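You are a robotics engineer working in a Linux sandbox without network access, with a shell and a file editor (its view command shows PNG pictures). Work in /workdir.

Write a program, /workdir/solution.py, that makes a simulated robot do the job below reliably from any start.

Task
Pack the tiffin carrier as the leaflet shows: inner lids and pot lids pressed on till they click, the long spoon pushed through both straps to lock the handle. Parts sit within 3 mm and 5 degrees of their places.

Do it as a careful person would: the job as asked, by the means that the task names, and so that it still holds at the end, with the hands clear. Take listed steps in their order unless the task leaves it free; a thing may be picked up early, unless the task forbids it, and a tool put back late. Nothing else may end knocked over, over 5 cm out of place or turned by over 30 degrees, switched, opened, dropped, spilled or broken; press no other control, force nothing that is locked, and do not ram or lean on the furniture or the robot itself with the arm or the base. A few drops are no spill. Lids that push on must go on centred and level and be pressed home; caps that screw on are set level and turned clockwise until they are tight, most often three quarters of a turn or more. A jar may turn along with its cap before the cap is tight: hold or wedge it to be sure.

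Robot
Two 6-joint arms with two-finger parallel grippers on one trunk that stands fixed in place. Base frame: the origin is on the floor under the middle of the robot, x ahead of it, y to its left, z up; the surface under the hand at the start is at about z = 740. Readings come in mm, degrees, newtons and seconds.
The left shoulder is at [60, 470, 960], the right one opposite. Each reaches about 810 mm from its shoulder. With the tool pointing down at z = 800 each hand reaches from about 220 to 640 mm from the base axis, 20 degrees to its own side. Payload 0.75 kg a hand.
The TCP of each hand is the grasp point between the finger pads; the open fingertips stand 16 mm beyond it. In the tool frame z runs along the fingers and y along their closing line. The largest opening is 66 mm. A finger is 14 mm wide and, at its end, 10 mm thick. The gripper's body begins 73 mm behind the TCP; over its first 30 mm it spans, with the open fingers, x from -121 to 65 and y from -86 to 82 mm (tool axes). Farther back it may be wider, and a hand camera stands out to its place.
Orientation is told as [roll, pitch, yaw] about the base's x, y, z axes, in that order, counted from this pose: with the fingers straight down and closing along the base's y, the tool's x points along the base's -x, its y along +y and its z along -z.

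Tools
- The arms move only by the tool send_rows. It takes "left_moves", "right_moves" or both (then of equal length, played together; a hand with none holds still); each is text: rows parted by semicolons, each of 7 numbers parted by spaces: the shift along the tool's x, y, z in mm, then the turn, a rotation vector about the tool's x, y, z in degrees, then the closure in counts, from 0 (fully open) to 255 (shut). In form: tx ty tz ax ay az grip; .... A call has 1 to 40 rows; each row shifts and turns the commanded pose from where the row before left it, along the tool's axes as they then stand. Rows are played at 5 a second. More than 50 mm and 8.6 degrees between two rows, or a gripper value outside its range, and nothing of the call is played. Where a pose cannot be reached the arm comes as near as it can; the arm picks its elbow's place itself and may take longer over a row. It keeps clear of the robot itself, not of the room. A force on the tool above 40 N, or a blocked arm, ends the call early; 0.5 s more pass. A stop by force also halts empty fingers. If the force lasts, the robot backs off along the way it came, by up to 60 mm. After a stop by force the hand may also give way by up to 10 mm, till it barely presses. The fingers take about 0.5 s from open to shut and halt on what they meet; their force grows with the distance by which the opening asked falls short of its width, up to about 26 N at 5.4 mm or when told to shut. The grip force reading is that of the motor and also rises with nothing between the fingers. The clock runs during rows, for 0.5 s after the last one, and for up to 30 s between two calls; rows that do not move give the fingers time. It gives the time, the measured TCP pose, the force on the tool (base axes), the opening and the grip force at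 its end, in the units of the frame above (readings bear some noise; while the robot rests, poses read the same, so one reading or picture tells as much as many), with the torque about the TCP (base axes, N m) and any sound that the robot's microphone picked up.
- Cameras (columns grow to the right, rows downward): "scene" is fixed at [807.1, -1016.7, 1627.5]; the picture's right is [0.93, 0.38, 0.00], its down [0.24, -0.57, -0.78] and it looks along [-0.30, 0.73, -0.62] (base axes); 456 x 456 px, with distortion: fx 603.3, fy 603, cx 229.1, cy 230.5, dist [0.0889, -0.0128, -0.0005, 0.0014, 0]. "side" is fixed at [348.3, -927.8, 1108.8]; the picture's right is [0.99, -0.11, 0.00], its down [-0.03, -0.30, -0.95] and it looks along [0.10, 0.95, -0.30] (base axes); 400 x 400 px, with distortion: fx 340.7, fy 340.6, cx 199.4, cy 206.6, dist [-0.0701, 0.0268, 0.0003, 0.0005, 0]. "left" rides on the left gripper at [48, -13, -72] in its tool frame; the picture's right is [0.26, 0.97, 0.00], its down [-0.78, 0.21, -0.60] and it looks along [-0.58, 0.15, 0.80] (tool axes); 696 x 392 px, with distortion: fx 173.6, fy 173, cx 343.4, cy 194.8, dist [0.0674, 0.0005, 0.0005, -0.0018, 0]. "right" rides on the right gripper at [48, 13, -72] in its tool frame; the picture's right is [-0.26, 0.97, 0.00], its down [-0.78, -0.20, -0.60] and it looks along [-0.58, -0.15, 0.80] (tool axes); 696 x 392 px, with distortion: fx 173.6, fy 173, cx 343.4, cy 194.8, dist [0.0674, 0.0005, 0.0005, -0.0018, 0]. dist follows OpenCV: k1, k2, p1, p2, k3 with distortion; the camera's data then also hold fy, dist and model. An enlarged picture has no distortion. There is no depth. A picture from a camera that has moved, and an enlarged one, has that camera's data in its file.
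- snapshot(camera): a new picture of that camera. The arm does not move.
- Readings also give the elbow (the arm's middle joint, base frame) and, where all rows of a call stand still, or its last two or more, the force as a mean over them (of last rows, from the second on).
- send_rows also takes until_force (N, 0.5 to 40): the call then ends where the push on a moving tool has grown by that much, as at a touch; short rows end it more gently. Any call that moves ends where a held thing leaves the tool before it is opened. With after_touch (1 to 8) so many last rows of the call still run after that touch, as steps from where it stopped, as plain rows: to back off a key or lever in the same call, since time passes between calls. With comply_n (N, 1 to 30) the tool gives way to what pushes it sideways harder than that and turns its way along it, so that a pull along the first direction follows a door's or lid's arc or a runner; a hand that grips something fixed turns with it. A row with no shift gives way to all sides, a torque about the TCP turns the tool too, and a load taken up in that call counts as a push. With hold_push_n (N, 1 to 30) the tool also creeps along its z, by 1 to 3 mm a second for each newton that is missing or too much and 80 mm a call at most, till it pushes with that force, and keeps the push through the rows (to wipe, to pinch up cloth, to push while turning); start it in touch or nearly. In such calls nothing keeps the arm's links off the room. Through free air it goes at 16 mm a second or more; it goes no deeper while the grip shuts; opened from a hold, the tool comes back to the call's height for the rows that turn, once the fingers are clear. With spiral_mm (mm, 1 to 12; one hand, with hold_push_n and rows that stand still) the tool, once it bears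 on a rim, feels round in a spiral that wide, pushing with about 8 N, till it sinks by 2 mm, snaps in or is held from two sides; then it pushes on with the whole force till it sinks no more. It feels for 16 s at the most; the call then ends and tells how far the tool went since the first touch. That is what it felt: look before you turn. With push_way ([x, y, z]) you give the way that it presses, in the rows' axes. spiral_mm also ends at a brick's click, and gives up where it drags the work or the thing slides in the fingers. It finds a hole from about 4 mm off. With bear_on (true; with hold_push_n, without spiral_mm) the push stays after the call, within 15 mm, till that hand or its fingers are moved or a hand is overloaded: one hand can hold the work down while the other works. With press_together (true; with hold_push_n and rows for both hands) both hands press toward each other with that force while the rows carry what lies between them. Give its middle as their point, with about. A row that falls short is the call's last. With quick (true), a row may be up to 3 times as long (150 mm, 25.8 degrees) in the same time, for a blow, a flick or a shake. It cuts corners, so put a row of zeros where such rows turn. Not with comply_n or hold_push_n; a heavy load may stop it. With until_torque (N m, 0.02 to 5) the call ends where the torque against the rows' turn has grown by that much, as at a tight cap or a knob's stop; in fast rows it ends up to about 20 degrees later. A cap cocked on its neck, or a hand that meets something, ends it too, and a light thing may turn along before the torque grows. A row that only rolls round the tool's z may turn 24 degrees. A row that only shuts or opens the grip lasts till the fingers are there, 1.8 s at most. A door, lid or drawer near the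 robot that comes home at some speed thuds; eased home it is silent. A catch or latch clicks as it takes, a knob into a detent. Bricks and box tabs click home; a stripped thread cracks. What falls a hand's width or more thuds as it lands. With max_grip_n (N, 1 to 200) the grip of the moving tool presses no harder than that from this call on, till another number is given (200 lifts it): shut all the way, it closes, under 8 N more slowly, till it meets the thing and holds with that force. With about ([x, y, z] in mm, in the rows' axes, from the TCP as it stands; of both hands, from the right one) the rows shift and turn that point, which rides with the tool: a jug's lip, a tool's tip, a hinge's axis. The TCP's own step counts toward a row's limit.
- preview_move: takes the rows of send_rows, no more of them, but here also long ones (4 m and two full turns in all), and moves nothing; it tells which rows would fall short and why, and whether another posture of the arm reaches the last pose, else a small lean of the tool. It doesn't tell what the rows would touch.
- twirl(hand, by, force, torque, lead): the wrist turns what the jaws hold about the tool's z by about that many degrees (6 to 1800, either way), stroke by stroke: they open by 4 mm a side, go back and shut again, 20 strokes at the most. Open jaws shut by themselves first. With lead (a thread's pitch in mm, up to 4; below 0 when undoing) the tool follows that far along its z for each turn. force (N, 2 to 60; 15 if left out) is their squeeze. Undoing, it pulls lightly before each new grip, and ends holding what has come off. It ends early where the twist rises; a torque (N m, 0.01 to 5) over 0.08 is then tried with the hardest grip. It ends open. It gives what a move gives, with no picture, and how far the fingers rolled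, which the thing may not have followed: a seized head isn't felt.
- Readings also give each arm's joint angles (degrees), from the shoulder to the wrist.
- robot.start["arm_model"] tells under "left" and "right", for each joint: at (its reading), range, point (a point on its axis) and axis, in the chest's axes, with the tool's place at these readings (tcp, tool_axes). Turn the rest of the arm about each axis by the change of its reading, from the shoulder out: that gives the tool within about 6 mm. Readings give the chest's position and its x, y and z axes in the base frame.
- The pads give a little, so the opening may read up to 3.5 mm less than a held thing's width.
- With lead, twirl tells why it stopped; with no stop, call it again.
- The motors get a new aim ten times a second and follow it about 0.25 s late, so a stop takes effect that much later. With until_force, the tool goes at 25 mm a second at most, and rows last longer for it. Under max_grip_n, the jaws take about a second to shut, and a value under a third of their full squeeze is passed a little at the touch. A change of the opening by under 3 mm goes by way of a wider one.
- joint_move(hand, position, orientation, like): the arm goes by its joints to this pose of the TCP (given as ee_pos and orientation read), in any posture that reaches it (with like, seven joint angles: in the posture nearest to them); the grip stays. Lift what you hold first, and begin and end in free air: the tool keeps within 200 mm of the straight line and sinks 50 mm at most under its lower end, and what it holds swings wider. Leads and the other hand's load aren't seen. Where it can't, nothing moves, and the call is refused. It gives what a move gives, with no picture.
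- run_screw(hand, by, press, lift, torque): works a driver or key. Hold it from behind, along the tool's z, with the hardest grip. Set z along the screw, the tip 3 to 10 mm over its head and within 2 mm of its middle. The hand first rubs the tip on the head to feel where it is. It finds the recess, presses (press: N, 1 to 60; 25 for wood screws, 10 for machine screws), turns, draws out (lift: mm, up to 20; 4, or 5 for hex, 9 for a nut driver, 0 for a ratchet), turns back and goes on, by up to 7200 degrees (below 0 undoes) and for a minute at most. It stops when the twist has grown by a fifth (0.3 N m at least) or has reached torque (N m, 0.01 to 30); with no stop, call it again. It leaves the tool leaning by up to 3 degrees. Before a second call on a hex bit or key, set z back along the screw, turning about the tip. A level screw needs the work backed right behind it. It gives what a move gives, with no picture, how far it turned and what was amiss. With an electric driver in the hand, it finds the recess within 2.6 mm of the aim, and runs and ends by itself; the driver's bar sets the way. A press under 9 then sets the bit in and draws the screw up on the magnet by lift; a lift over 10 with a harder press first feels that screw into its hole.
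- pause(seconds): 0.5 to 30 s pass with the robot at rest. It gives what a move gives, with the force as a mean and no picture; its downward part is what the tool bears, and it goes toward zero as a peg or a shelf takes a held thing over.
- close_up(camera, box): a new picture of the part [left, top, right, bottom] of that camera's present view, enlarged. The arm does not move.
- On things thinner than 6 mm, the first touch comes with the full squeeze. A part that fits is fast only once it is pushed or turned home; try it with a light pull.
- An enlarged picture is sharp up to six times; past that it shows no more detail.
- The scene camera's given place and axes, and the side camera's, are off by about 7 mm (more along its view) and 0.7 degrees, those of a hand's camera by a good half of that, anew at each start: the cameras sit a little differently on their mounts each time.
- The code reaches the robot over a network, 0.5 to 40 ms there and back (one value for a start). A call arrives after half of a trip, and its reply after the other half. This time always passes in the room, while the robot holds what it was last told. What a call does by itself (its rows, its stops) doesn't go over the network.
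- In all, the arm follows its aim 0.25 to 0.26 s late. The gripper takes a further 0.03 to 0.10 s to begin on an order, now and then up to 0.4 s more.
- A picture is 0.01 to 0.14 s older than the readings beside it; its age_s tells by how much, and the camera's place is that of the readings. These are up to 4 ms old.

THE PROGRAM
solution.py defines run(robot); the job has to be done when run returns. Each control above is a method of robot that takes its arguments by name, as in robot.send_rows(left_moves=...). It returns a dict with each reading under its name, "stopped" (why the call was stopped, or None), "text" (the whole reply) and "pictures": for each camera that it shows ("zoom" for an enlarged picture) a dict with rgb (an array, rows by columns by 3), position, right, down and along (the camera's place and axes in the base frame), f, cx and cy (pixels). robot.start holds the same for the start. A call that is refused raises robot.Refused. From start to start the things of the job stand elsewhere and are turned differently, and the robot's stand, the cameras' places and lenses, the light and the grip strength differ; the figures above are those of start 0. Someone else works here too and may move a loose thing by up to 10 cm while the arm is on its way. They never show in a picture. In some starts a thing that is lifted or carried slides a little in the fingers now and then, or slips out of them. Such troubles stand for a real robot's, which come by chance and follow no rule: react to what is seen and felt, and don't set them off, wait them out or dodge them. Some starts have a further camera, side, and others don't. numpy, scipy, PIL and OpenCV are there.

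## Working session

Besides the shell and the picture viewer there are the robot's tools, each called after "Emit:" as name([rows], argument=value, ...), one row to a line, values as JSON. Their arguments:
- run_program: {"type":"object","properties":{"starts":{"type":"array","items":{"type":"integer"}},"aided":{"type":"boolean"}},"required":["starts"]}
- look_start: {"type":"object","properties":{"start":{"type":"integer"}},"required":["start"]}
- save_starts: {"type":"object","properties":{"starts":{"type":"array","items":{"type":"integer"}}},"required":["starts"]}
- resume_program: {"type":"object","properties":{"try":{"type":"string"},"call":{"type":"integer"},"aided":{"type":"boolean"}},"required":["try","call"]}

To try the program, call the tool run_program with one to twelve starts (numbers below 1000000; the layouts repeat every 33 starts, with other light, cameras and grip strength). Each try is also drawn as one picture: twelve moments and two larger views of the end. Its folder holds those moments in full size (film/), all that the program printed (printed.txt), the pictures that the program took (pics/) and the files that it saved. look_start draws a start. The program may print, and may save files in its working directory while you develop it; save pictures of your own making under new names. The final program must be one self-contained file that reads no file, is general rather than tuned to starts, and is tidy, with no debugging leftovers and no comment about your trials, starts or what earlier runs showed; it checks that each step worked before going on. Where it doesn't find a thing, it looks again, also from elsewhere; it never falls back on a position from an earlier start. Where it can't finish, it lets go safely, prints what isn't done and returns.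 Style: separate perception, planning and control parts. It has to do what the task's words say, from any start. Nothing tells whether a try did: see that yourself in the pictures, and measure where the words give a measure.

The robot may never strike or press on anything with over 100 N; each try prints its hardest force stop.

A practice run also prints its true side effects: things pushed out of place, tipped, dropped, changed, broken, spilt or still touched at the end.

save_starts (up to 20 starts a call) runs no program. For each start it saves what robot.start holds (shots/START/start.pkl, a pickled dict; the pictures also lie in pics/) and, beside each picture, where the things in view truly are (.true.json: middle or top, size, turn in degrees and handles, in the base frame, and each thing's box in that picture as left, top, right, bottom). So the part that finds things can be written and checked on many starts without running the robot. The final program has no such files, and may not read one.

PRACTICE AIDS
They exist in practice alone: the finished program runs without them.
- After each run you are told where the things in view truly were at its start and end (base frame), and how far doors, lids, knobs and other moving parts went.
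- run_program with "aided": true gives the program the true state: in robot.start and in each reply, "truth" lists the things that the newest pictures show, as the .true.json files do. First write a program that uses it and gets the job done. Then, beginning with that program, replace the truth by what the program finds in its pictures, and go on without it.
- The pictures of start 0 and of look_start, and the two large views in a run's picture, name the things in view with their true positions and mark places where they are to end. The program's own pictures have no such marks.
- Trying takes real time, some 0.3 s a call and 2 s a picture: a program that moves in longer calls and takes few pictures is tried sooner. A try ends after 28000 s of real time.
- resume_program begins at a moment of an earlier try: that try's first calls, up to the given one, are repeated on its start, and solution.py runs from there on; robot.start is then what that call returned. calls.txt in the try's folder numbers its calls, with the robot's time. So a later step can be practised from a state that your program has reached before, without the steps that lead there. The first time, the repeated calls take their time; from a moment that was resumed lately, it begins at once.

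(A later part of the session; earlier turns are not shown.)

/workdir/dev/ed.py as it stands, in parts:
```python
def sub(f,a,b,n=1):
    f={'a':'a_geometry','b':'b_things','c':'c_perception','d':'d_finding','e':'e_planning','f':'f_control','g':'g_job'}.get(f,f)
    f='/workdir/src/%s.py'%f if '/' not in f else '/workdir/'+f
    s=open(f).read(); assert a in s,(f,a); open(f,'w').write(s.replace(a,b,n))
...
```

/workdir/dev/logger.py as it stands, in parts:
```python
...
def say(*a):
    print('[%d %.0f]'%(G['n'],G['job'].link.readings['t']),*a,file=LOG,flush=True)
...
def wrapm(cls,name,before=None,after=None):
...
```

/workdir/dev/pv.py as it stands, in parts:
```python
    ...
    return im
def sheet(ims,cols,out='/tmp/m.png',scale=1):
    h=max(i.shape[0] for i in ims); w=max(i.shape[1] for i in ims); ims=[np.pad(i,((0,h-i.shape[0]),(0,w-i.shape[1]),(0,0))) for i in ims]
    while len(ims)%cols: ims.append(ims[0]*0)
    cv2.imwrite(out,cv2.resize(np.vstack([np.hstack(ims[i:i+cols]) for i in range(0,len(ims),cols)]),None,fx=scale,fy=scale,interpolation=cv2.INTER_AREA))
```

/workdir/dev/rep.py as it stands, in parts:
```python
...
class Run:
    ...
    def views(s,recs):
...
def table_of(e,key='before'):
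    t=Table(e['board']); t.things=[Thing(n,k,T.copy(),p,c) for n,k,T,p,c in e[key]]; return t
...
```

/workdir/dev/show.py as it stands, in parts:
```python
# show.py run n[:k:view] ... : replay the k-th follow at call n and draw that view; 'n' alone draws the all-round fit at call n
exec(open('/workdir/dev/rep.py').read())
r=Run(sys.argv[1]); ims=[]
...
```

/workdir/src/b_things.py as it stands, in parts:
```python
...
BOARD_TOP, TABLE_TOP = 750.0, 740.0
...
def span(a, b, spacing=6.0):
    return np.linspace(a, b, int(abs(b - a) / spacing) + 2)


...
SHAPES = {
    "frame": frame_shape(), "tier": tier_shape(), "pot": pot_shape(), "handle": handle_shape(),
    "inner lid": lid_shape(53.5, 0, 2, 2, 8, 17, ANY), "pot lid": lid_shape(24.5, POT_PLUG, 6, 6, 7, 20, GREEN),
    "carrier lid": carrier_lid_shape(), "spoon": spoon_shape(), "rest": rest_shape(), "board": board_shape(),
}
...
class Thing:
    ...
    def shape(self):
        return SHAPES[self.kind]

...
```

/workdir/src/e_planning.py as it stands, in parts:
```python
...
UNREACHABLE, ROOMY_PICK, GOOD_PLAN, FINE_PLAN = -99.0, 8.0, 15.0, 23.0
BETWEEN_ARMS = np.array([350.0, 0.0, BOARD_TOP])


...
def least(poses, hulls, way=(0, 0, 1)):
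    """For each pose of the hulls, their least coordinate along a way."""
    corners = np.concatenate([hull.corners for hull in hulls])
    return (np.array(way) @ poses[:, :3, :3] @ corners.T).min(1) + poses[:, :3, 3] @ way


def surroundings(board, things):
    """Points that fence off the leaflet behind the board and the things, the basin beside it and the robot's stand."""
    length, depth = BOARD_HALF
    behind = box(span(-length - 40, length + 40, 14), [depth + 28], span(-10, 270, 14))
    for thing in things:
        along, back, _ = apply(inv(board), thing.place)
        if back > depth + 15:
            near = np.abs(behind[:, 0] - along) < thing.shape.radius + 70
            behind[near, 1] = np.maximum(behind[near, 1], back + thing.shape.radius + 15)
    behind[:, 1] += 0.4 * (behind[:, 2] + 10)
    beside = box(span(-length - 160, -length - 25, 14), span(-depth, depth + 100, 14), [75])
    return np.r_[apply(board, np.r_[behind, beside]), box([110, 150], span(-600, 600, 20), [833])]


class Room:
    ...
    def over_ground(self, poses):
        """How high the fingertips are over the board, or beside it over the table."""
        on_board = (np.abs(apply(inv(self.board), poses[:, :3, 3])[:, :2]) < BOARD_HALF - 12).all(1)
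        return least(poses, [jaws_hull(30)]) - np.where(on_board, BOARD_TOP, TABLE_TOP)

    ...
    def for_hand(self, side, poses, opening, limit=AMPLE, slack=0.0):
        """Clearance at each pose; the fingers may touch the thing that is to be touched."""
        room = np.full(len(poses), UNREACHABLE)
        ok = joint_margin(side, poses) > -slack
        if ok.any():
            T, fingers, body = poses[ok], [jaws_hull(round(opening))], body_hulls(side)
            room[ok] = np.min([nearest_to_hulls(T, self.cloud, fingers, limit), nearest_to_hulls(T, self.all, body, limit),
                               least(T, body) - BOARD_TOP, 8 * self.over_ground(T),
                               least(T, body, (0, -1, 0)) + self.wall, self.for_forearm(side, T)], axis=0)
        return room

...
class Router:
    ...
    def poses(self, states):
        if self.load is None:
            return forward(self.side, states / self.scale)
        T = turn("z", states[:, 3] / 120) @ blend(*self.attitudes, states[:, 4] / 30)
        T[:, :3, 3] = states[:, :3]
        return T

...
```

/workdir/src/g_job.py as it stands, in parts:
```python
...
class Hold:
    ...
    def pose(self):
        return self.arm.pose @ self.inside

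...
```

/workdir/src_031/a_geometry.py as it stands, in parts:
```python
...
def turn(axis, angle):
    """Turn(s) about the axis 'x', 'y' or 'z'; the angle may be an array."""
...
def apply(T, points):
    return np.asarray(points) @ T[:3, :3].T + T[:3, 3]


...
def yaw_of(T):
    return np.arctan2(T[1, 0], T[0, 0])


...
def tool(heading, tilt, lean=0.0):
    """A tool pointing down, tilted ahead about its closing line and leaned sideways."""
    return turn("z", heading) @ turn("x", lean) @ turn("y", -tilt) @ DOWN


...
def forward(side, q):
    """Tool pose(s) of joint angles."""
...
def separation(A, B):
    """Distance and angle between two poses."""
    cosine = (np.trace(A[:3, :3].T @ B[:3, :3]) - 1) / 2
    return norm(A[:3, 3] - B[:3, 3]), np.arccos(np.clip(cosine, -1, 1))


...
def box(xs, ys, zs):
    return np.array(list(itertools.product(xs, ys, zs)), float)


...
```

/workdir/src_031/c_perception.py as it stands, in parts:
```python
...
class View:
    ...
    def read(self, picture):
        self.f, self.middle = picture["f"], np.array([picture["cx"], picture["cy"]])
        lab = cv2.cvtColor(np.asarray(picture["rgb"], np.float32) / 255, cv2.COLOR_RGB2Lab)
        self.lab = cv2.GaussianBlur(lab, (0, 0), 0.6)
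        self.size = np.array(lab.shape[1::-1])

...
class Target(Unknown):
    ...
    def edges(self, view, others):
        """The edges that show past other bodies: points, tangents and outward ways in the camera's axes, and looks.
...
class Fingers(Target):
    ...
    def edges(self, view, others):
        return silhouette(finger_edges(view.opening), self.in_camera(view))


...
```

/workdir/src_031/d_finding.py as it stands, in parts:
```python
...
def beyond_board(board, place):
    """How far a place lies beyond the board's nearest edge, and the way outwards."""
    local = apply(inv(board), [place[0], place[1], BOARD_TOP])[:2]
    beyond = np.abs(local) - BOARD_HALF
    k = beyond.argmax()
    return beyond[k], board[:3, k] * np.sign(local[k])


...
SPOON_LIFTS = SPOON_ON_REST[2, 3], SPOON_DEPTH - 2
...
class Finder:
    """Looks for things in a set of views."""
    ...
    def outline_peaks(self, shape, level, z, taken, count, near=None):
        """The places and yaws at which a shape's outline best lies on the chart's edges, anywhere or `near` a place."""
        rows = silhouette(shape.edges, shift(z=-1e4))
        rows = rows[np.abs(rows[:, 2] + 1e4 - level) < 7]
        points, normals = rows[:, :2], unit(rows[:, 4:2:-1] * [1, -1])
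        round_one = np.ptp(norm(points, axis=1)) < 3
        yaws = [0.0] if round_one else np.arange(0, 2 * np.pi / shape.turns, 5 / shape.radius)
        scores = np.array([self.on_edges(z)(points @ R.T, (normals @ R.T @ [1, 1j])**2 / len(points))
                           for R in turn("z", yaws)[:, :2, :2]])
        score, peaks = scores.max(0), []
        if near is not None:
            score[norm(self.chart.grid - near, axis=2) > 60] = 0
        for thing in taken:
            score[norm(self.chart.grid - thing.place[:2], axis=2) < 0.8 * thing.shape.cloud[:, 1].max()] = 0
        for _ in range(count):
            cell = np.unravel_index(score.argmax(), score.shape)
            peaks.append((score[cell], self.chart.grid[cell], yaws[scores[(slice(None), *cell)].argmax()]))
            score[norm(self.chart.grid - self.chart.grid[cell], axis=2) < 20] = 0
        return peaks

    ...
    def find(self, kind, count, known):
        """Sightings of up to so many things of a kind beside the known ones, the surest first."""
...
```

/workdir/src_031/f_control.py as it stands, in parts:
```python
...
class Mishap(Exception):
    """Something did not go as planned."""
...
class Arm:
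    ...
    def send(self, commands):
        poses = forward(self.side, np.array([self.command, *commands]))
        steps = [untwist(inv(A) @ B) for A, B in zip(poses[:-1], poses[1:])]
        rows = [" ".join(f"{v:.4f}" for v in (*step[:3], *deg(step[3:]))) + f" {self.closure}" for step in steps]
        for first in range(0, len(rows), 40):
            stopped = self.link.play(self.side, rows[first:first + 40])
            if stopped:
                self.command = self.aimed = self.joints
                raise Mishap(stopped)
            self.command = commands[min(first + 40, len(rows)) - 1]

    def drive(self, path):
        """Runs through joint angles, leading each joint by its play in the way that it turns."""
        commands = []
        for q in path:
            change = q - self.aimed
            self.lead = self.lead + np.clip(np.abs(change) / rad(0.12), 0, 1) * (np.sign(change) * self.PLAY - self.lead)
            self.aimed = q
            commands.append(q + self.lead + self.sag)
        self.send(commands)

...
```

```bash
cd /workdir; cat src/a_geometry.py; cat dev/rep.py
```

```text
"""Pack the tiffin carrier in the order that its leaflet shows.

The file has five parts: geometry, the models of the things, perception (poses from the hand
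cameras), planning (grasps and clear paths), and control (the arms and the job itself).
Lengths are in mm and angles in radians unless a name says degrees; poses are 4 x 4 matrices.
"""
import itertools
from contextlib import suppress
from dataclasses import dataclass, field, replace
from functools import lru_cache

import cv2
import numpy as np
from numpy import degrees as deg, radians as rad
from numpy.linalg import inv, norm
from scipy import fft
from scipy.spatial import ConvexHull, cKDTree
from scipy.spatial.transform import Rotation


# ======================================================================================
# Geometry and arm kinematics
# ======================================================================================

def pose(rotation=np.eye(3), place=(0, 0, 0)):
    T = np.eye(4)
    T[:3, :3], T[:3, 3] = rotation, place
    return T


def shift(x=0.0, y=0.0, z=0.0):
    return pose(place=(x, y, z))


def turn(axis, angle):
    """Turn(s) about the axis 'x', 'y' or 'z'; the angle may be an array."""
    i, j = {"x": (1, 2), "y": (2, 0), "z": (0, 1)}[axis]
    T = np.tile(np.eye(4), np.shape(angle) + (1, 1))
    T[..., i, i] = T[..., j, j] = np.cos(angle)
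    T[..., j, i] = np.sin(angle)
    T[..., i, j] = -np.sin(angle)
    return T


def twist(step):
    """The pose of a shift step[:3] with a rotation vector step[3:]."""
    return pose(cv2.Rodrigues(np.array(step[3:], float))[0], step[:3])


def untwist(T):
    return np.r_[T[:3, 3], Rotation.from_matrix(T[:3, :3]).as_rotvec()]


def apply(T, points):
    return np.asarray(points) @ T[:3, :3].T + T[:3, 3]


def unit(v):
    return v / (norm(v, axis=-1, keepdims=True) + 1e-12)


def wrap(angle):
    return (angle + np.pi) % (2 * np.pi) - np.pi


def yaw_of(T):
    return np.arctan2(T[1, 0], T[0, 0])


def lean_of(T):
    """The angle between a pose's z and the vertical."""
    return np.arccos(np.clip(T[2, 2], -1, 1))


def upright(T):
    return shift(*T[:3, 3]) @ turn("z", yaw_of(T))


def at(T, place):
    """The pose T with its origin put at another place."""
    return pose(T[:3, :3], place)


def levelled(T, like):
    """The pose T turned the shortest way till its z runs along that of another pose."""
    axis = np.cross(T[:3, 2], like[:3, 2])
    return at(twist(np.r_[0, 0, 0, unit(axis) * np.arctan2(norm(axis), T[:3, 2] @ like[:3, 2])]) @ T, T[:3, 3])


def followed(T, was, now):
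    """The pose T, shifted along with a thing and turned about the vertical as that is."""
    return at(turn("z", yaw_of(now) - yaw_of(was)) @ T, (now @ inv(was) @ T)[:3, 3])


def settled(T, seat):
    """The pose T come to rest in a seat's plane."""
    return at(levelled(T, seat), apply(seat, apply(inv(seat), T[:3, 3]) * [1, 1, 0]))


UP = np.array([0.0, 0.0, 1.0])
DOWN = np.diag([-1.0, 1.0, -1.0, 1.0])
SHOULDER = {"left": np.array([60.0, 470.0, 960.0]), "right": np.array([60.0, -470.0, 960.0])}
UPPER_ARM, UPPER_ARM_BEND, FOREARM, HAND = np.hypot(300, 60), np.arctan2(60, 300), 300.0, 200.0
FINGERTIP = 16.0


def tool(heading, tilt, lean=0.0):
    """A tool pointing down, tilted ahead about its closing line and leaned sideways."""
    return turn("z", heading) @ turn("x", lean) @ turn("y", -tilt) @ DOWN


def elbow_of(side, q):
    q = np.asarray(q)
    upper = turn("z", q[..., 0]) @ turn("y", q[..., 1] + UPPER_ARM_BEND)
    return SHOULDER[side] + UPPER_ARM * upper[..., :3, 2]


def forward(side, q):
    """Tool pose(s) of joint angles."""
    q = np.asarray(q)
    forearm = turn("z", q[..., 0]) @ turn("y", q[..., 1] + q[..., 2])
    T = forearm @ turn("z", q[..., 3]) @ turn("y", q[..., 4]) @ turn("z", q[..., 5])
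    T[..., :3, 3] = elbow_of(side, q) + FOREARM * forearm[..., :3, 2] + HAND * T[..., :3, 2]
    return T


def wrist_of(T):
    return T[..., :3, 3] - HAND * T[..., :3, 2]


def inverse(side, T):
    """Joint angles (elbow up) of tool pose(s); the arm stretches towards what is too far."""
    w = wrist_of(T) - SHOULDER[side]
    d = norm(w, axis=-1)
    raised = np.arccos(np.clip((UPPER_ARM**2 + d**2 - FOREARM**2) / (2 * UPPER_ARM * d), -1, 1))
    bent = np.arccos(np.clip((d**2 - UPPER_ARM**2 - FOREARM**2) / (2 * UPPER_ARM * FOREARM), -1, 1))
    q0 = np.arctan2(w[..., 1], w[..., 0])
    q1 = np.arctan2(np.hypot(w[..., 0], w[..., 1]), w[..., 2]) - raised - UPPER_ARM_BEND
    q2 = bent + UPPER_ARM_BEND
    M = np.swapaxes(turn("z", q0) @ turn("y", q1 + q2), -1, -2) @ T
    return np.stack([q0, q1, q2, np.arctan2(M[..., 1, 2], M[..., 0, 2]),
                     np.arccos(np.clip(M[..., 2, 2], -1, 1)),
                     np.arctan2(M[..., 2, 1], -M[..., 2, 0])], -1)


def within_reach(side, T):
    """Tool pose(s), drawn towards the shoulder where the elbow would come near to straight."""
    w = wrist_of(T) - SHOULDER[side]
    drawn = np.array(T)
    drawn[..., :3, 3] -= unit(w) * np.maximum(norm(w, axis=-1, keepdims=True) - (UPPER_ARM + FOREARM - 6), 0)
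    return drawn


def jacobian(side, q, point):
    """How a point that rides with the tool moves with each joint."""
    local = inv(forward(side, q)) @ np.r_[point, 1]
    return ((forward(side, q + 1e-5 * np.eye(6)) @ local)[:, :3] - point).T / 1e-5


def blend(A, B, fractions):
    """Poses on the straight way from A to B."""
    f = np.asarray(fractions, float)[:, None]
    w = Rotation.from_matrix(B[:3, :3] @ A[:3, :3].T).as_rotvec()
    T = np.tile(np.eye(4), (len(f), 1, 1))
    T[:, :3, :3] = Rotation.from_rotvec(f * w).as_matrix() @ A[:3, :3]
    T[:, :3, 3] = A[:3, 3] + f * (B[:3, 3] - A[:3, 3])
    return T


def separation(A, B):
    """Distance and angle between two poses."""
    cosine = (np.trace(A[:3, :3].T @ B[:3, :3]) - 1) / 2
    return norm(A[:3, 3] - B[:3, 3]), np.arccos(np.clip(cosine, -1, 1))


def densify(poses, step, angle):
    """The poses with others between them, no more than step and angle apart."""
    out = [poses[0][None]]
    for A, B in zip(poses[:-1], poses[1:]):
        d, a = separation(A, B)
        n = int(max(1, np.ceil(d / step), np.ceil(a / angle)))
        out.append(blend(A, B, np.arange(1, n + 1) / n))
    return np.concatenate(out)


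def ring(radius, z, count):
    a = (np.arange(count) + 0.5) * 2 * np.pi / count
    return np.stack([radius * np.cos(a), radius * np.sin(a), np.full(count, float(z))], 1)


def box(xs, ys, zs):
    return np.array(list(itertools.product(xs, ys, zs)), float)


class Hull:
    """A convex body; a hollow one can be looked into from above."""

    def __init__(self, corners, hollow=False):
        hull = ConvexHull(np.asarray(corners, float))
        self.corners = hull.points[hull.vertices]
        self.planes = np.unique(hull.equations.round(4), axis=0).astype(np.float32)
        self.hollow = hollow

    def distance(self, points):
        """A lower bound of the points' distances; below zero inside."""
        return (points @ self.planes[:, :3].T + self.planes[:, 3]).max(-1)

    def hides(self, eye, points, swell=0.0, short=0.0):
        """Which points have the body, swollen by so many mm, between the eye and a place `short` of them."""
        rays = points - eye
        at_eye = self.planes[:, :3] @ eye + self.planes[:, 3] - swell
        rate = (rays - short * unit(rays)) @ self.planes[:, :3].T + 1e-9
        entries = np.where(rate < 0, -at_eye / rate, 0)
        leave = np.where(rate > 0, -at_eye / rate, 1).min(1)
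        crossed = np.maximum(entries.max(1), 0) < np.minimum(leave, 1)
        if self.hollow:
            crossed &= (self.planes[entries.argmax(1), 2] < 0.99) | (self.distance(points) > -2.2)
        return crossed
# replay of logged fits
exec(open('/workdir/dev/pv.py').read())
import pickle,glob,re
class Run:
    def __init__(s,name):
        s.name=name; s.d='/workdir/runs/'+name; s.ev=pickle.load(open(s.d+'/events.pkl','rb'))
        s.files=sorted(glob.glob(s.d+'/pics/*zoom.png'),key=lambda f:int(re.findall(r'(\d+)_zoom',f)[0]))
        s.pics={e['index']:e for k,n,e in s.ev if k=='pic'}
        for kind in('follow','round','stock','noway'): setattr(s,kind,[(n,e) for k,n,e in s.ev if k==kind])
    def views(s,recs):
        out=[]; models={}; idle=[]
        for d in recs:
            p=dict(s.pics[d['index']]); p['rgb']=cv2.imread(s.files[d['index']-1])[...,::-1]
            if 'camera' in d:
                if 'idle' in d: idle=s.views(d['idle'])
                elif p['cam']!='scene': idle=s.views([dict([x for x in s.stock[0][1]['views'] if s.pics[x['index']]['cam']==p['cam']][0],index=d['index'],opening=28)])
                v=Watch(p,d['camera'],[own,*idle])
            else:
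                m=models.setdefault(p['cam'],ArmModel(p['cam'],d['told'])); m.error=d['error'].copy(); own=v=View(p,m,d['opening'])
            v.index=d['index']; v.truth=p['truth']; v.cam=p['cam']; out.append(v)
        return out
    def case(s,e):
        return s.views(e['views']),[(SHAPES[k],p) for k,p in e['parts']],[Target([(SHAPES[k],p) for k,p in ps],T,np.zeros(6)) for ps,T in e['others']]
def table_of(e,key='before'):
    t=Table(e['board']); t.things=[Thing(n,k,T.copy(),p,c) for n,k,T,p,c in e[key]]; return t
def shown(views,t,others):
    return [Match(v,t,[b for o in others for b in o.bodies(v)],[t],6) for v in views]
def drawn(views,table,which=lambda t:True):
    ms=[m for th in table.things if which(th) for m in shown(views,single(th.shape,th.pose,np.zeros(6)),table.blockers(th))]
    return [draw(v,ms) for v in views]

def all_round(t,views,watches,th,spread,pivot,step=None,guesses=()):
    j=Job.__new__(Job); j.table=t; j.watch=lambda v,x:watches; j.steps=[s for s in leaflet() if s.name==step] or leaflet()
    return t.see(views,th,spread,pivot,j.sight_carrier(views,th,True),guesses)
```

```bash
cd /workdir; grep -n "out of reach" runs/034_start113/printed.txt | cut -c1-600 | head -5; sed -n 70,200p dev/logger.py | cut -c1-260; cat dev/ed.py
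```

```text
32:-15 [294.5, 259.0, 814.6] None t: 12.8 / left_ee_pos: [294.5, 259.0, 814.6] / left_orientation: [1.7, 31.1, -140.7] / left_force: [0.0, -0.3, 1.9] / left_ft_torque: [0.09, 0.03, 0.07] / left_grip_width: 35.6 / left_grip_force: 0.1 / left_joint angles: [60.9, 16.0, 0.0, 129.3, -43.7, 48.1, -46.6] / left_elbow: [127.9, 350.8, 1232.3] / left hand out of reach, approached as far as the arm can: row 1 (row 1: the arm would meet the robot's body; short by 10.0 mm and 0.0
33:-25 [294.4, 259.1, 814.5] None t: 13.6 / left_ee_pos: [294.4, 259.1, 814.5] / left_orientation: [1.7, 31.1, -140.8] / left_force: [-0.6, -0.2, 1.2] / left_ft_torque: [0.06, 0.01, 0.04] / left_grip_width: 35.6 / left_grip_force: 0.1 / left_joint angles: [60.9, 16.0, 0.0, 129.4, -43.7, 48.1, -46.6] / left_elbow: [127.9, 350.8, 1232.3] / left hand out of reach, approached as far as the arm can: row 1 (row 1: the arm would meet the robot's body; short by 10.0 mm and 0.
34:-35 [294.4, 259.2, 814.4] None t: 14.3 / left_ee_pos: [294.4, 259.2, 814.4] / left_orientation: [1.7, 31.1, -140.8] / left_force: [0.1, -1.4, 1.3] / left_ft_torque: [0.1, 0.0, 0.05] / left_grip_width: 35.6 / left_grip_force: 0.2 / left_joint angles: [60.9, 16.0, 0.0, 129.4, -43.7, 48.0, -46.6] / left_elbow: [127.9, 350.8, 1232.3] / left hand out of reach, approached as far as the arm can: row 1 (row 1: the arm would meet the robot's body; short by 10.0 mm and 0.0 d
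35:['stopped', 'text', 't', 'left_ee_pos', 'left_orientation', 'left_force', 'left_ft_torque', 'left_grip_width', 'left_grip_force', 'left_joint angles', 'left_elbow', 'left hand out of reach, approached as far as the arm can', 'right_ee_pos', 'right_orientation', 'right_force', 'right_ft_torque', 'right_grip_width', 'right_grip_force', 'right_joint angles', 'right_elbow', "left joints allow a turn about the tool's z of", 'chest position', 'chest axes', 'truth', 'pictures']
    r=_gone(*a); say('     carrier went',r); return r
wrapm(Table,'lines_up',after=lambda t,r,w,*a: G.setdefault('fits',[]).append('W%s%.0f'%('' if r else 'FAIL',norm(apply(twist(w.model.error),apply(inv(w.camera()),t.frame.place))-apply(inv(w.camera()),t.frame.place)))))
wrapm(Table,'take_stock',before=lambda t,views,step: EV.append(('stock',G['n'],dict(views=[vrec(v) for v in views],before=state(t),board=t.board,step=step.name))))
def _route(r,out):
    if out is None: EV.append(('noway',G['n'],dict(things=state(G['job'].table),board=r.room.board,side=r.side,ends=r.poses(r.ends),opening=r.opening,load=r.load and (NM[id(r.load[0])],r.load[1]),held=G['job'].hold and G['job'].table.things.index(G['job'].hold
    elif r.load: say('     route',len(out),'high',int((np.array([(T@r.load[1])[2,3] for T in out])>820).sum()))
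wrapm(Router,'route',after=_route)
def fits(): return ' '.join(G.pop('fits',[])[-7:])
def _survey(j,r):
    say('survey missing',r,'board',f1(j.table.board[:2,3]),*[h[0]+f1(deg(a.model.error[:6]))+f1(a.model.error[9:12]) for h,a in j.arms.items()])
    say('   ',' '.join('%s%s%s'%(t.name,f1(t.place),'^%d'%deg(lean_of(t.pose)) if lean_of(t.pose)>.04 else '') for t in j.table.things))
wrapm(Job,'survey',after=_survey)
def _pick0(j,thing,plan): say('== pick',thing.name,plan.side,'rating %.0f'%plan.rating,'tilt %.0f'%deg(lean_of(plan.pick@DOWN)),'heading %.0f>%.0f'%(deg(yaw_of(plan.pick@DOWN)),deg(yaw_of(plan.place@DOWN))),'again'*thing.packed); G['was']=thing.pose.copy()
def _hinit(h,r,arm,thing,grasp):
    s=replace(thing.shape,samples=360).symmetries()@grasp.pose; e=min((untwist(inv(T)@inv(h.inside)) for T in s),key=lambda e:norm(e[3:]))
    say('   grasp: seen-survey',f1(thing.place-G['was'][:3,3]),'tool err',f1(e[:3]),'width',arm.width,fits()); G['in0']=h.inside
wrapm(Job,'approach',before=_pick0); wrapm(Hold,'__init__',after=_hinit)
def inhand(h):
    d=untwist(inv(G['in0'])@h.inside); G['in0']=h.inside; t=tru(h.thing,h.pose[:3,3])
    return 'hand'+f1(d[:3])+f1(deg(d[3:]))+' lean %.1f'%deg(lean_of(h.pose))+('/%s'%t[1].get('tilt') if t else '')
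wrapm(Job,'lift',after=lambda j,r: say('   lifted',*((inhand(j.hold),'w',j.hold.arm.width) if r else ('SET BACK',)),fits()))
def _align(j,r,place,all_round=False,play=1):
    step=j.step; h=j.hold; fr=j.table.frame; rel=mid(h.thing,h.pose)-j.seat[:3,3]; ref=j.vessel if j.vessel and not j.vessel.closed else fr; a,b=tru(h.thing,h.pose[:3,3]),tru(ref); s=''
    if a and b:
        true=a[0]-np.r_[b[0][:2],750+step.seat[2,3]]-(0 if ref is not fr else upright(fr.pose)[:3,:3]@(inv(fr.pose)@j.seat)[:3,3]*[1,1,0]); s='ERR'+f1(rel-true)
    say('   align'+'*'*all_round,f1(rel),s,inhand(h),'fr',f1(fr.place),'%.1f %.1f'%(deg(lean_of(fr.pose)),deg(yaw_of(fr.pose))),fits())
wrapm(Job,'align',after=_align)
def _bear(a,r,goal,force=0): say('     bear %.0f'%force,f1(a.pose[:3,3]-goal[:3,3]),'F',f1(a.link.readings[a.side+'_force']))
wrapm(Arm,'bear',after=_bear)
def _glide(a,r,goal,way,d): say('     glide',f1(a.pose[:3,3]-goal[:3,3]-way*d[-1]))
wrapm(Arm,'glide',after=_glide)
def _send0(a,commands): G['cmd']=(a,commands[-1],commands[0])
def _send(a,r,commands):
    d=separation(forward(a.side,a.command),forward(a.side,a.joints))[0]
    if d>G.get('lagmax',18): G['lagmax']=d; say('     lag %.0f'%d,f1(deg(a.joints)),f1(deg(a.command-a.joints)))
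wrapm(Arm,'send',before=_send0,after=_send)
def _inspect(j,r,t,arm):
    a,b=tru(t),tru(j.table.frame); fr=j.table.frame.pose; s=''; step=j.step; off=inv(fr@step.seat)@G['seen'] 
    if a and b: s='TRUE'+f1(upright(fr)[:3,:3].T@(a[0]-b[0])-step.seat[:3,3])+' tilt %s frame %s %s'%(a[1].get('tilt'),f1(b[0][:2]),b[1]['yaw'])
    say('   inspect',r,'stack',' '.join('%.0f,%.0f'%tuple(upright(fr)[:2,:2].T@(tru(x)[0]-b[0])[:2]) for x in j.table.things if x.packed and x.kind=='tier' and b and tru(x)),'|',f1(off[:3,3]),'%.1f'%deg(lean_of(off)),s,fits())
wrapm(Job,'sits',after=_inspect)
wrapm(Job,'put_down',before=lambda j,spot,plan: say('   put down at',f1(spot[:3,3])))
def _minit(m,r,text):
    say('   MISHAP',text,fits(),*(('q',f1(deg(G['cmd'][0].joints)),'first',f1(deg(G['cmd'][2])),'last',f1(deg(G['cmd'][1])),'F',f1(G['job'].link.readings[G['cmd'][0].side+'_force'])) if 'stopped' in text else ())); G['mis']=G.get('mis',0)+1
    G['texts']=G.get('texts',[])[-2:]+[text]
    if G['mis']>12 or G['texts']==[text]*3 and 'on purpose' not in text: raise Abort()
Mishap.__init__=lambda self,text:(Exception.__init__(self,text),_minit(self,None,text))[0]
wrapm(Job,'__init__',after=lambda j,r,robot: G.update(job=j))
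class Abort(BaseException): pass
def traced(name):
    old=getattr(Job,name)
    def new(self,*a):
        try: return old(self,*a)
        except Mishap: raise
        except Exception:
            say('   BUG',traceback.format_exc()[-900:]); G['mis']=G.get('mis',0)+2
            if G['mis']>7: raise Abort()
            raise
    setattr(Job,name,new)
for _n in('attempt','survey','let_go'): traced(_n)
_run=run
def run(robot):
    try: _run(Spy(robot))
    except Abort: print('aborted')
    except Exception: print(traceback.format_exc()[-700:])
    finally: pickle.dump(EV,open('events.pkl','wb')); say('end cpu %.0f'%time.process_time())
def sub(f,a,b,n=1):
    f={'a':'a_geometry','b':'b_things','c':'c_perception','d':'d_finding','e':'e_planning','f':'f_control','g':'g_job'}.get(f,f)
    f='/workdir/src/%s.py'%f if '/' not in f else '/workdir/'+f
    s=open(f).read(); assert a in s,(f,a); open(f,'w').write(s.replace(a,b,n))
def between(f,a,b,new):
    """replace from the start of a up to (not including) b"""
    f={'a':'a_geometry','b':'b_things','c':'c_perception','d':'d_finding','e':'e_planning','f':'f_control','g':'g_job'}.get(f,f)
    f='/workdir/src/%s.py'%f if '/' not in f else '/workdir/'+f
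    s=open(f).read(); i=s.index(a); j=s.index(b,i+1) if b else len(s); open(f,'w').write(s[:i]+new+s[j:])
```

```bash
cd /workdir; cp -r src src_033; cat > /tmp/ed1.py <<'E'
exec(open('/workdir/dev/ed.py').read())
sub('e','BETWEEN_ARMS = np.array([350.0, 0.0, BOARD_TOP])\n','BETWEEN_ARMS, STAND_EDGE = np.array([350.0, 0.0, BOARD_TOP]), np.array([178.0, 0.0, 840.0])\n')
sub('e','''def surroundings(board, things):
    """Points that fence off the leaflet behind the board and the things, the basin beside it and the robot's stand."""''',
'''def off_stand(poses, hulls):
    """For each pose of some boxes, their distance to the robot's stand, which lies behind and below its edge."""
    ways = turn("y", -rad([0, 30, 60, 90]))[:, :3, 0]
    corners = np.einsum("nwi,hci->nwhc", ways @ poses[:, :3, :3], [hull.corners for hull in hulls], optimize=True)
    return (corners.min(3) + ((poses[:, :3, 3] - STAND_EDGE) @ ways.T)[..., None]).max(1).min(1)


def surroundings(board, things):
    """Points that fence off the leaflet behind the board and the things, and the basin beside it."""''')
sub('e','''    return np.r_[apply(board, np.r_[behind, beside]), box([110, 150], span(-600, 600, 20), [833])]''','''    return apply(board, np.r_[behind, beside])''')
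sub('e','''least(T, body) - BOARD_TOP, 8 * self.over_ground(T),''','''least(T, body) - BOARD_TOP, 8 * self.over_ground(T), off_stand(T, body),''')
sub('f','''            self.command = commands[min(first + 40, len(rows)) - 1]
''','''            self.command = commands[min(first + 40, len(rows)) - 1]
            if "out of reach" in self.link.readings["text"]:
                self.fall_short()

    def fall_short(self):
        """The robot has cut a move short: takes up its command where the hand is."""
        short = separation(forward(self.side, self.command - self.sag - self.lead), self.link.tool(self.side))[0]
        self.command, self.aimed = self.joints + self.sag + self.lead, self.joints
        if short > 8:
            raise Mishap(f"the {self.side} hand doesn't get where it was sent")
''')
sub('dev/logger.py',"wrapm(Arm,'send',before=_send0,after=_send)","wrapm(Arm,'send',before=_send0,after=_send); wrapm(Arm,'fall_short',before=lambda a: say('   !! SHORT',a.link.readings['text'].split('out of reach')[1][:200]))")
E
python3 /tmp/ed1.py; cat dev/pv.py | head -20; cat > /tmp/t11.py <<'E'
exec(open('/workdir/dev/rep.py').read())
r=Run('033_start133'); n,e=r.stock[1]; t=table_of(e); views=r.views(e['views']); print(n,len(views))
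known=[x for x in t.things if x.kind!='spoon']; F=Finder(views,t.board)
for lift in SPOON_LIFTS[1:]: print(*[(round(s,2),p,round(deg(y)),round(beyond_board(t.board,p)[0])) for s,p,y in F.outline_peaks(SHAPES['spoon'],0,750+lift,[x for x in known if x.kind!='rest'],60)],sep='\n')
ed=F.chart.edges(754); cv2.imwrite('/tmp/m.png',cv2.resize(np.clip(np.abs(ed)*300,0,255).astype(np.uint8),None,fx=2,fy=2))
E
OMP_NUM_THREADS=1 python3 /tmp/t11.py | cut -c1-100 | paste - - 
```

```text
import sys,time; sys.path.insert(0,'/workdir/dev')
from data import *
from scipy.optimize import least_squares
exec(''.join(open('/workdir/'+f).read() for f in ['src/a_geometry.py','src/b_things.py','src/c_perception.py','src/d_finding.py','src/e_planning.py','src/f_control.py','src/g_job.py','dev/truthworld.py']))
np.set_printoptions(precision=1,suppress=True,linewidth=200)
def toolpose(r,h): return pose(Rotation.from_euler('xyz',r[h+'_orientation'],degrees=True).as_matrix()@DOWN[:3,:3],r[h+'_ee_pos'])
def survey(run):
    log,pics=load(run); st=log[0][2]
    def told(h):
        m0=inv(toolpose(st,h))@camera_pose(st['pictures'][h])
        return m0@twist(np.median([untwist(inv(m0)@inv(toolpose(p['read'],h))@camera_pose(p)) for p in pics if p['cam']==h],0))
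    models={h:ArmModel(h,told(h)) for h in('left','right')}
    V={h:[View(p,models[h],p['read'][h+'_grip_width']) for p in pics if p['cam']==h and 'dist' not in p][:11] for h in models}
    truth={(t['name'],tuple(t['centre'])):t for p in pics+[st] for t in p['truth'] or []}
    return models,V,list(truth.values())
def draw(view,matches=(),k=1,hulls=False):
    im=(255*cv2.cvtColor(view.lab,cv2.COLOR_Lab2BGR).clip(0,1)**.8).astype(np.uint8); im=cv2.resize(im,None,fx=k,fy=k,interpolation=cv2.INTER_CUBIC)
    for m in matches:
        if m.view is view:
            ok=((np.abs(m.offsets)<2)&(m.strengths>.25)).any(1)
910 16	(np.float32(0.43), array([344., 164.]), 89, -8)
(np.float32(0.4), array([ 690., -246.]), 272, -2)	(np.float32(0.4), array([ 440., -306.]), 0, 3)
(np.float32(0.4), array([342., 124.]), 272, -5)	(np.float32(0.39), array([ 636., -304.]), 0, 3)
(np.float32(0.38), array([328., 498.]), 92, 4)	(np.float32(0.38), array([334., 194.]), 100, 2)
(np.float32(0.37), array([340., 144.]), 275, -3)	(np.float32(0.37), array([336.,  90.]), 92, 1)
(np.float32(0.37), array([ 692., -202.]), 86, 1)	(np.float32(0.37), array([ 336., -206.]), 95, 5)
(np.float32(0.36), array([ 396., -306.]), 180, 2)	(np.float32(0.36), array([ 730., -184.]), 269, 39)
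(np.float32(0.36), array([ 340., -250.]), 272, 2)	(np.float32(0.36), array([336.,  70.]), 92, 2)
(np.float32(0.36), array([328., 454.]), 266, 4)	(np.float32(0.36), array([336.,  38.]), 266, 2)
(np.float32(0.36), array([ 466., -306.]), 0, 3)	(np.float32(0.36), array([380., 166.]), 92, -44)
(np.float32(0.36), array([332., 244.]), 269, 3)	(np.float32(0.36), array([332., 266.]), 269, 3)
(np.float32(0.36), array([ 494., -306.]), 0, 3)	(np.float32(0.35), array([430., 554.]), 0, -3)
(np.float32(0.35), array([ 594., -304.]), 0, 3)	(np.float32(0.35), array([690., -50.]), 86, 1)
(np.float32(0.35), array([334., 214.]), 100, 2)	(np.float32(0.35), array([ 514., -306.]), 0, 4)
(np.float32(0.35), array([336.,  18.]), 92, 2)	(np.float32(0.35), array([ 338., -226.]), 266, 4)
(np.float32(0.35), array([ 574., -304.]), 0, 3)	(np.float32(0.35), array([ 536., -304.]), 0, 2)
(np.float32(0.35), array([690., -30.]), 86, 1)	(np.float32(0.35), array([332., 286.]), 269, 3)
(np.float32(0.35), array([ 690., -106.]), 86, 0)	(np.float32(0.35), array([ 342., -186.]), 86, -1)
(np.float32(0.35), array([ 732., -142.]), 269, 41)	(np.float32(0.34), array([382., 122.]), 272, -45)
(np.float32(0.34), array([690., -84.]), 275, 0)	(np.float32(0.34), array([ 686., -148.]), 266, -5)
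(np.float32(0.34), array([ 686., -170.]), 266, -5)	(np.float32(0.34), array([ 692., -126.]), 275, 2)
(np.float32(0.34), array([334., 392.]), 86, -1)	(np.float32(0.34), array([688., -10.]), 89, -1)
(np.float32(0.34), array([ 338., -270.]), 269, 4)	(np.float32(0.34), array([ 342., -166.]), 86, -1)
(np.float32(0.34), array([334., 372.]), 86, -1)	(np.float32(0.34), array([332., 314.]), 272, 2)
(np.float32(0.34), array([684.,  18.]), 95, -4)	(np.float32(0.34), array([ 614., -304.]), 0, 3)
(np.float32(0.34), array([334., 352.]), 86, 0)	(np.float32(0.34), array([386., 554.]), 180, -2)
(np.float32(0.34), array([396., 578.]), 180, 22)	(np.float32(0.33), array([738., -52.]), 269, 49)
(np.float32(0.33), array([334., 412.]), 86, -1)	(np.float32(0.33), array([ 342., -146.]), 86, -1)
(np.float32(0.33), array([442., 578.]), 0, 21)	(np.float32(0.33), array([ 342., -126.]), 86, -2)
(np.float32(0.33), array([682.,  72.]), 266, -6)	(np.float32(0.33), array([682.,  38.]), 97, -6)
(np.float32(0.33), array([ 416., -306.]), 180, 2)	
```

View /tmp/m.png

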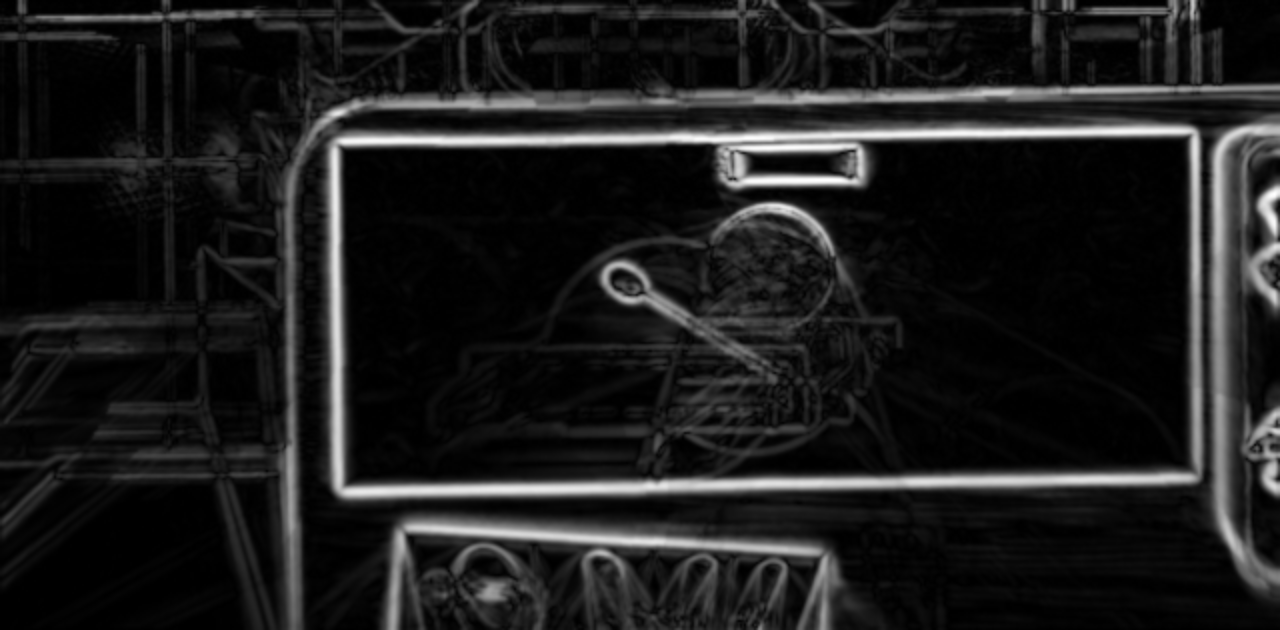

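```bash
cd /workdir; cat > /tmp/ed1.py <<'E'
exec(open('/workdir/dev/ed.py').read())
sub('d','''        scores = np.array([self.on_edges(z)(points @ R.T, (normals @ R.T @ [1, 1j])**2 / len(points))
''','''        # A shaft looks like any straight edge, so there the edges that run the same way share their weight.
        weights = 1 / ((normals @ normals.T)**8).sum(1) if shape.rolls else np.ones(len(points))
        scores = np.array([self.on_edges(z)(points @ R.T, (normals @ R.T @ [1, 1j])**2 * weights / weights.sum())
''')
E
python3 /tmp/ed1.py; cat > /tmp/t11.py <<'E'
exec(open('/workdir/dev/rep.py').read())
import os
for name in sys.argv[1:]:
    r=Run(name)
    for k,(n,e) in enumerate(r.stock):
        if k and e['step']!='spoon': continue
        if k>2: break
        t=table_of(e if k else r.round[0][1]); views=r.views(e['views'])
        known=[x for x in t.things if x.kind not in('spoon',)]; F=Finder(views,t.board)
        print(name,k,*[[(round(float(s),2),*map(int,p),round(deg(y))) for s,p,y in F.outline_peaks(SHAPES['spoon'],0,750+lift,[x for x in known if x.kind!='rest'],3)] for lift in SPOON_LIFTS])
        s=F.find('spoon',1,known); print('     ->',[(round(x.agreement,2),x.pose[:3,3],round(deg(yaw_of(x.pose)))) for x in s],flush=True)
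E
export OMP_NUM_THREADS=1; (python3 /tmp/t11.py 033_start133 033_start125 033_start5 033_start9 033_start103 031_start76 > /tmp/o1 2>&1 &  python3 /tmp/t11.py 033_start110 033_start130 033_start68 033_start97 031_start88 031_start66 031_start70 030_start58 030_start59 030_start62 > /tmp/o2 2>&1; wait); cat /tmp/o1 /tmp/o2
```

```text
033_start133 0 [(0.37, 376, 130, 264), (0.36, 676, -222, 95), (0.36, 422, -302, 11)] [(0.41, 426, -304, 6), (0.4, 582, -302, 175), (0.34, 432, -256, 341)]
     -> []
033_start133 1 [(0.24, 350, 160, 89), (0.24, 386, 614, 9), (0.24, 340, 272, 284)] [(0.3, 522, 50, 238), (0.28, 324, 268, 298), (0.28, 430, 82, 155)]
     -> [(np.float64(0.97), array([521.1,  50.9, 755.1]), -122)]
033_start133 2 [(0.22, 346, 160, 80), (0.22, 340, 272, 284), (0.21, 384, 600, 175)] [(0.32, 522, 50, 238), (0.28, 442, -82, 60), (0.28, 420, -64, 37)]
     -> [(np.float64(0.98), array([521.6,  50.7, 754.5]), -122)]
033_start125 0 [(0.46, 350, -308, 278), (0.45, 324, 28, 264), (0.4, 438, -404, 166)] [(0.42, 356, -306, 275), (0.35, 536, -264, 178), (0.35, 300, 552, 86)]
     -> [(np.float64(0.89), array([314.3,  30.9, 770.3]), -90)]
033_start5 0 [(0.37, 548, -362, 103), (0.37, 456, -292, 9), (0.36, 464, -244, 329)] [(0.35, 458, -370, 352), (0.34, 546, -358, 358), (0.33, 554, -388, 23)]
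     -> [(np.float64(0.9), array([362.3,  72.8, 770.7]), -91)]
033_start9 0 [(0.42, 420, -362, 0), (0.4, 574, -344, 192), (0.39, 370, 76, 266)] [(0.44, 426, -362, 0), (0.36, 662, -364, 180), (0.34, 580, -348, 189)]
     -> [(np.float64(0.83), array([365.1,  77.9, 770. ]), -90)]
033_start103 0 [(0.41, 376, 126, 266), (0.38, 500, -314, 34), (0.38, 496, -234, 329)] [(0.41, 398, -312, 3), (0.4, 554, -312, 178), (0.35, 524, -222, 115)]
     -> [(np.float64(0.8), array([371. , 128.3, 769.3]), -90)]
031_start76 0 [(0.44, 360, -22, 269), (0.35, 378, -176, 103), (0.35, 382, -26, 255)] [(0.34, 542, -358, 218), (0.33, 452, -326, 284), (0.32, 398, -282, 347)]
     -> [(np.float64(0.95), array([360.7, -22.1, 770.1]), -90)]
033_start110 0 [(0.41, 448, -272, 355), (0.41, 442, -232, 20), (0.39, 554, -276, 120)] [(0.38, 362, -356, 9), (0.37, 516, -358, 169), (0.33, 446, -228, 20)]
     -> [(np.float64(0.83), array([311.2,  77.7, 770. ]), -90)]
033_start110 2 [(0.26, 534, 588, 169), (0.26, 508, 550, 40), (0.25, 290, 550, 278)] [(0.31, 290, 556, 275), (0.28, 504, 596, 9), (0.28, 384, 136, 172)]
     -> []
033_start130 0 [(0.39, 442, -444, 23), (0.39, 448, -332, 20), (0.38, 476, -344, 298)] [(0.36, 452, -286, 347), (0.36, 650, -346, 241), (0.36, 540, -368, 329)]
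     -> [(np.float64(0.8), array([314.6, -18.6, 768.3]), -89)]
033_start130 2 [(0.32, 538, 564, 292), (0.29, 534, 490, 169), (0.28, 500, 500, 29)] [(0.32, 368, 434, 34), (0.31, 306, 500, 89), (0.3, 352, 468, 9)]
     -> []
033_start68 0 [(0.43, 356, -20, 269), (0.4, 356, -176, 89), (0.39, 526, -452, 11)] [(0.39, 390, -370, 298), (0.38, 510, -458, 169), (0.37, 356, -460, 11)]
     -> [(np.float64(0.89), array([356.4, -20.2, 770.9]), -90)]
033_start68 1 [(0.31, 586, 560, 292), (0.29, 584, 488, 169), (0.28, 548, 498, 26)] [(0.3, 680, 368, 95), (0.3, 428, -82, 163), (0.29, 416, 434, 32)]
     -> []
033_start97 0 [(0.42, 312, -22, 272), (0.41, 444, -322, 11), (0.4, 534, -334, 255)] [(0.37, 650, -348, 241), (0.36, 536, -374, 327), (0.36, 628, -338, 258)]
     -> [(np.float64(0.87), array([314.3, -21.8, 770.7]), -90)]
033_start97 1 [(0.32, 316, -26, 266), (0.29, 534, 564, 292), (0.29, 622, 496, 143)] [(0.36, 302, 498, 86), (0.29, 302, 456, 266), (0.29, 492, 440, 149)]
     -> [(np.float64(0.84), array([316.6, -26.1, 770.5]), -92)]
033_start97 2 [(0.32, 448, -194, 278), (0.29, 534, 564, 292), (0.28, 622, 496, 143)] [(0.45, 452, -190, 278), (0.36, 468, -346, 95), (0.35, 302, 498, 86)]
     -> [(np.float64(0.97), array([ 450.7, -190. ,  755.3]), -84)]
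031_start88 0 [(0.4, 466, -350, 155), (0.4, 416, -242, 11), (0.39, 356, -246, 298)] [(0.47, 384, -368, 352), (0.45, 544, -364, 186), (0.37, 536, -342, 203)]
     -> []
031_start66 0 [(0.46, 314, 26, 269), (0.39, 452, -412, 3), (0.39, 444, -286, 20)] [(0.47, 456, -416, 180), (0.37, 296, -416, 358), (0.35, 392, -330, 60)]
     -> [(np.float64(0.87), array([314.3,  25.2, 769.8]), -90)]
031_start70 0 [(0.39, 380, 126, 264), (0.38, 500, -314, 34), (0.37, 344, -118, 83)] [(0.41, 396, -310, 0), (0.39, 554, -312, 178), (0.34, 524, -222, 115)]
     -> []
030_start58 0 [(0.4, 322, 28, 269), (0.36, 604, -324, 264), (0.36, 320, -128, 89)] [(0.37, 314, 548, 86), (0.34, 384, -312, 309), (0.33, 526, -412, 3)]
     -> [(np.float64(0.88), array([321.2,  27.7, 770.2]), -90)]
030_start59 0 [(0.47, 350, -308, 278), (0.44, 324, 28, 264), (0.41, 436, -406, 166)] [(0.42, 356, -306, 275), (0.37, 300, 550, 86), (0.36, 534, -278, 178)]
     -> [(np.float64(0.8), array([313.9,  29.8, 770.7]), -90)]
030_start62 0 [(0.44, 316, 26, 269), (0.4, 558, -278, 172), (0.4, 402, -270, 3)] [(0.42, 512, -414, 6), (0.37, 636, -348, 241), (0.37, 310, 544, 86)]
     -> [(np.float64(0.85), array([315.5,  25. , 769.9]), -90)]
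```

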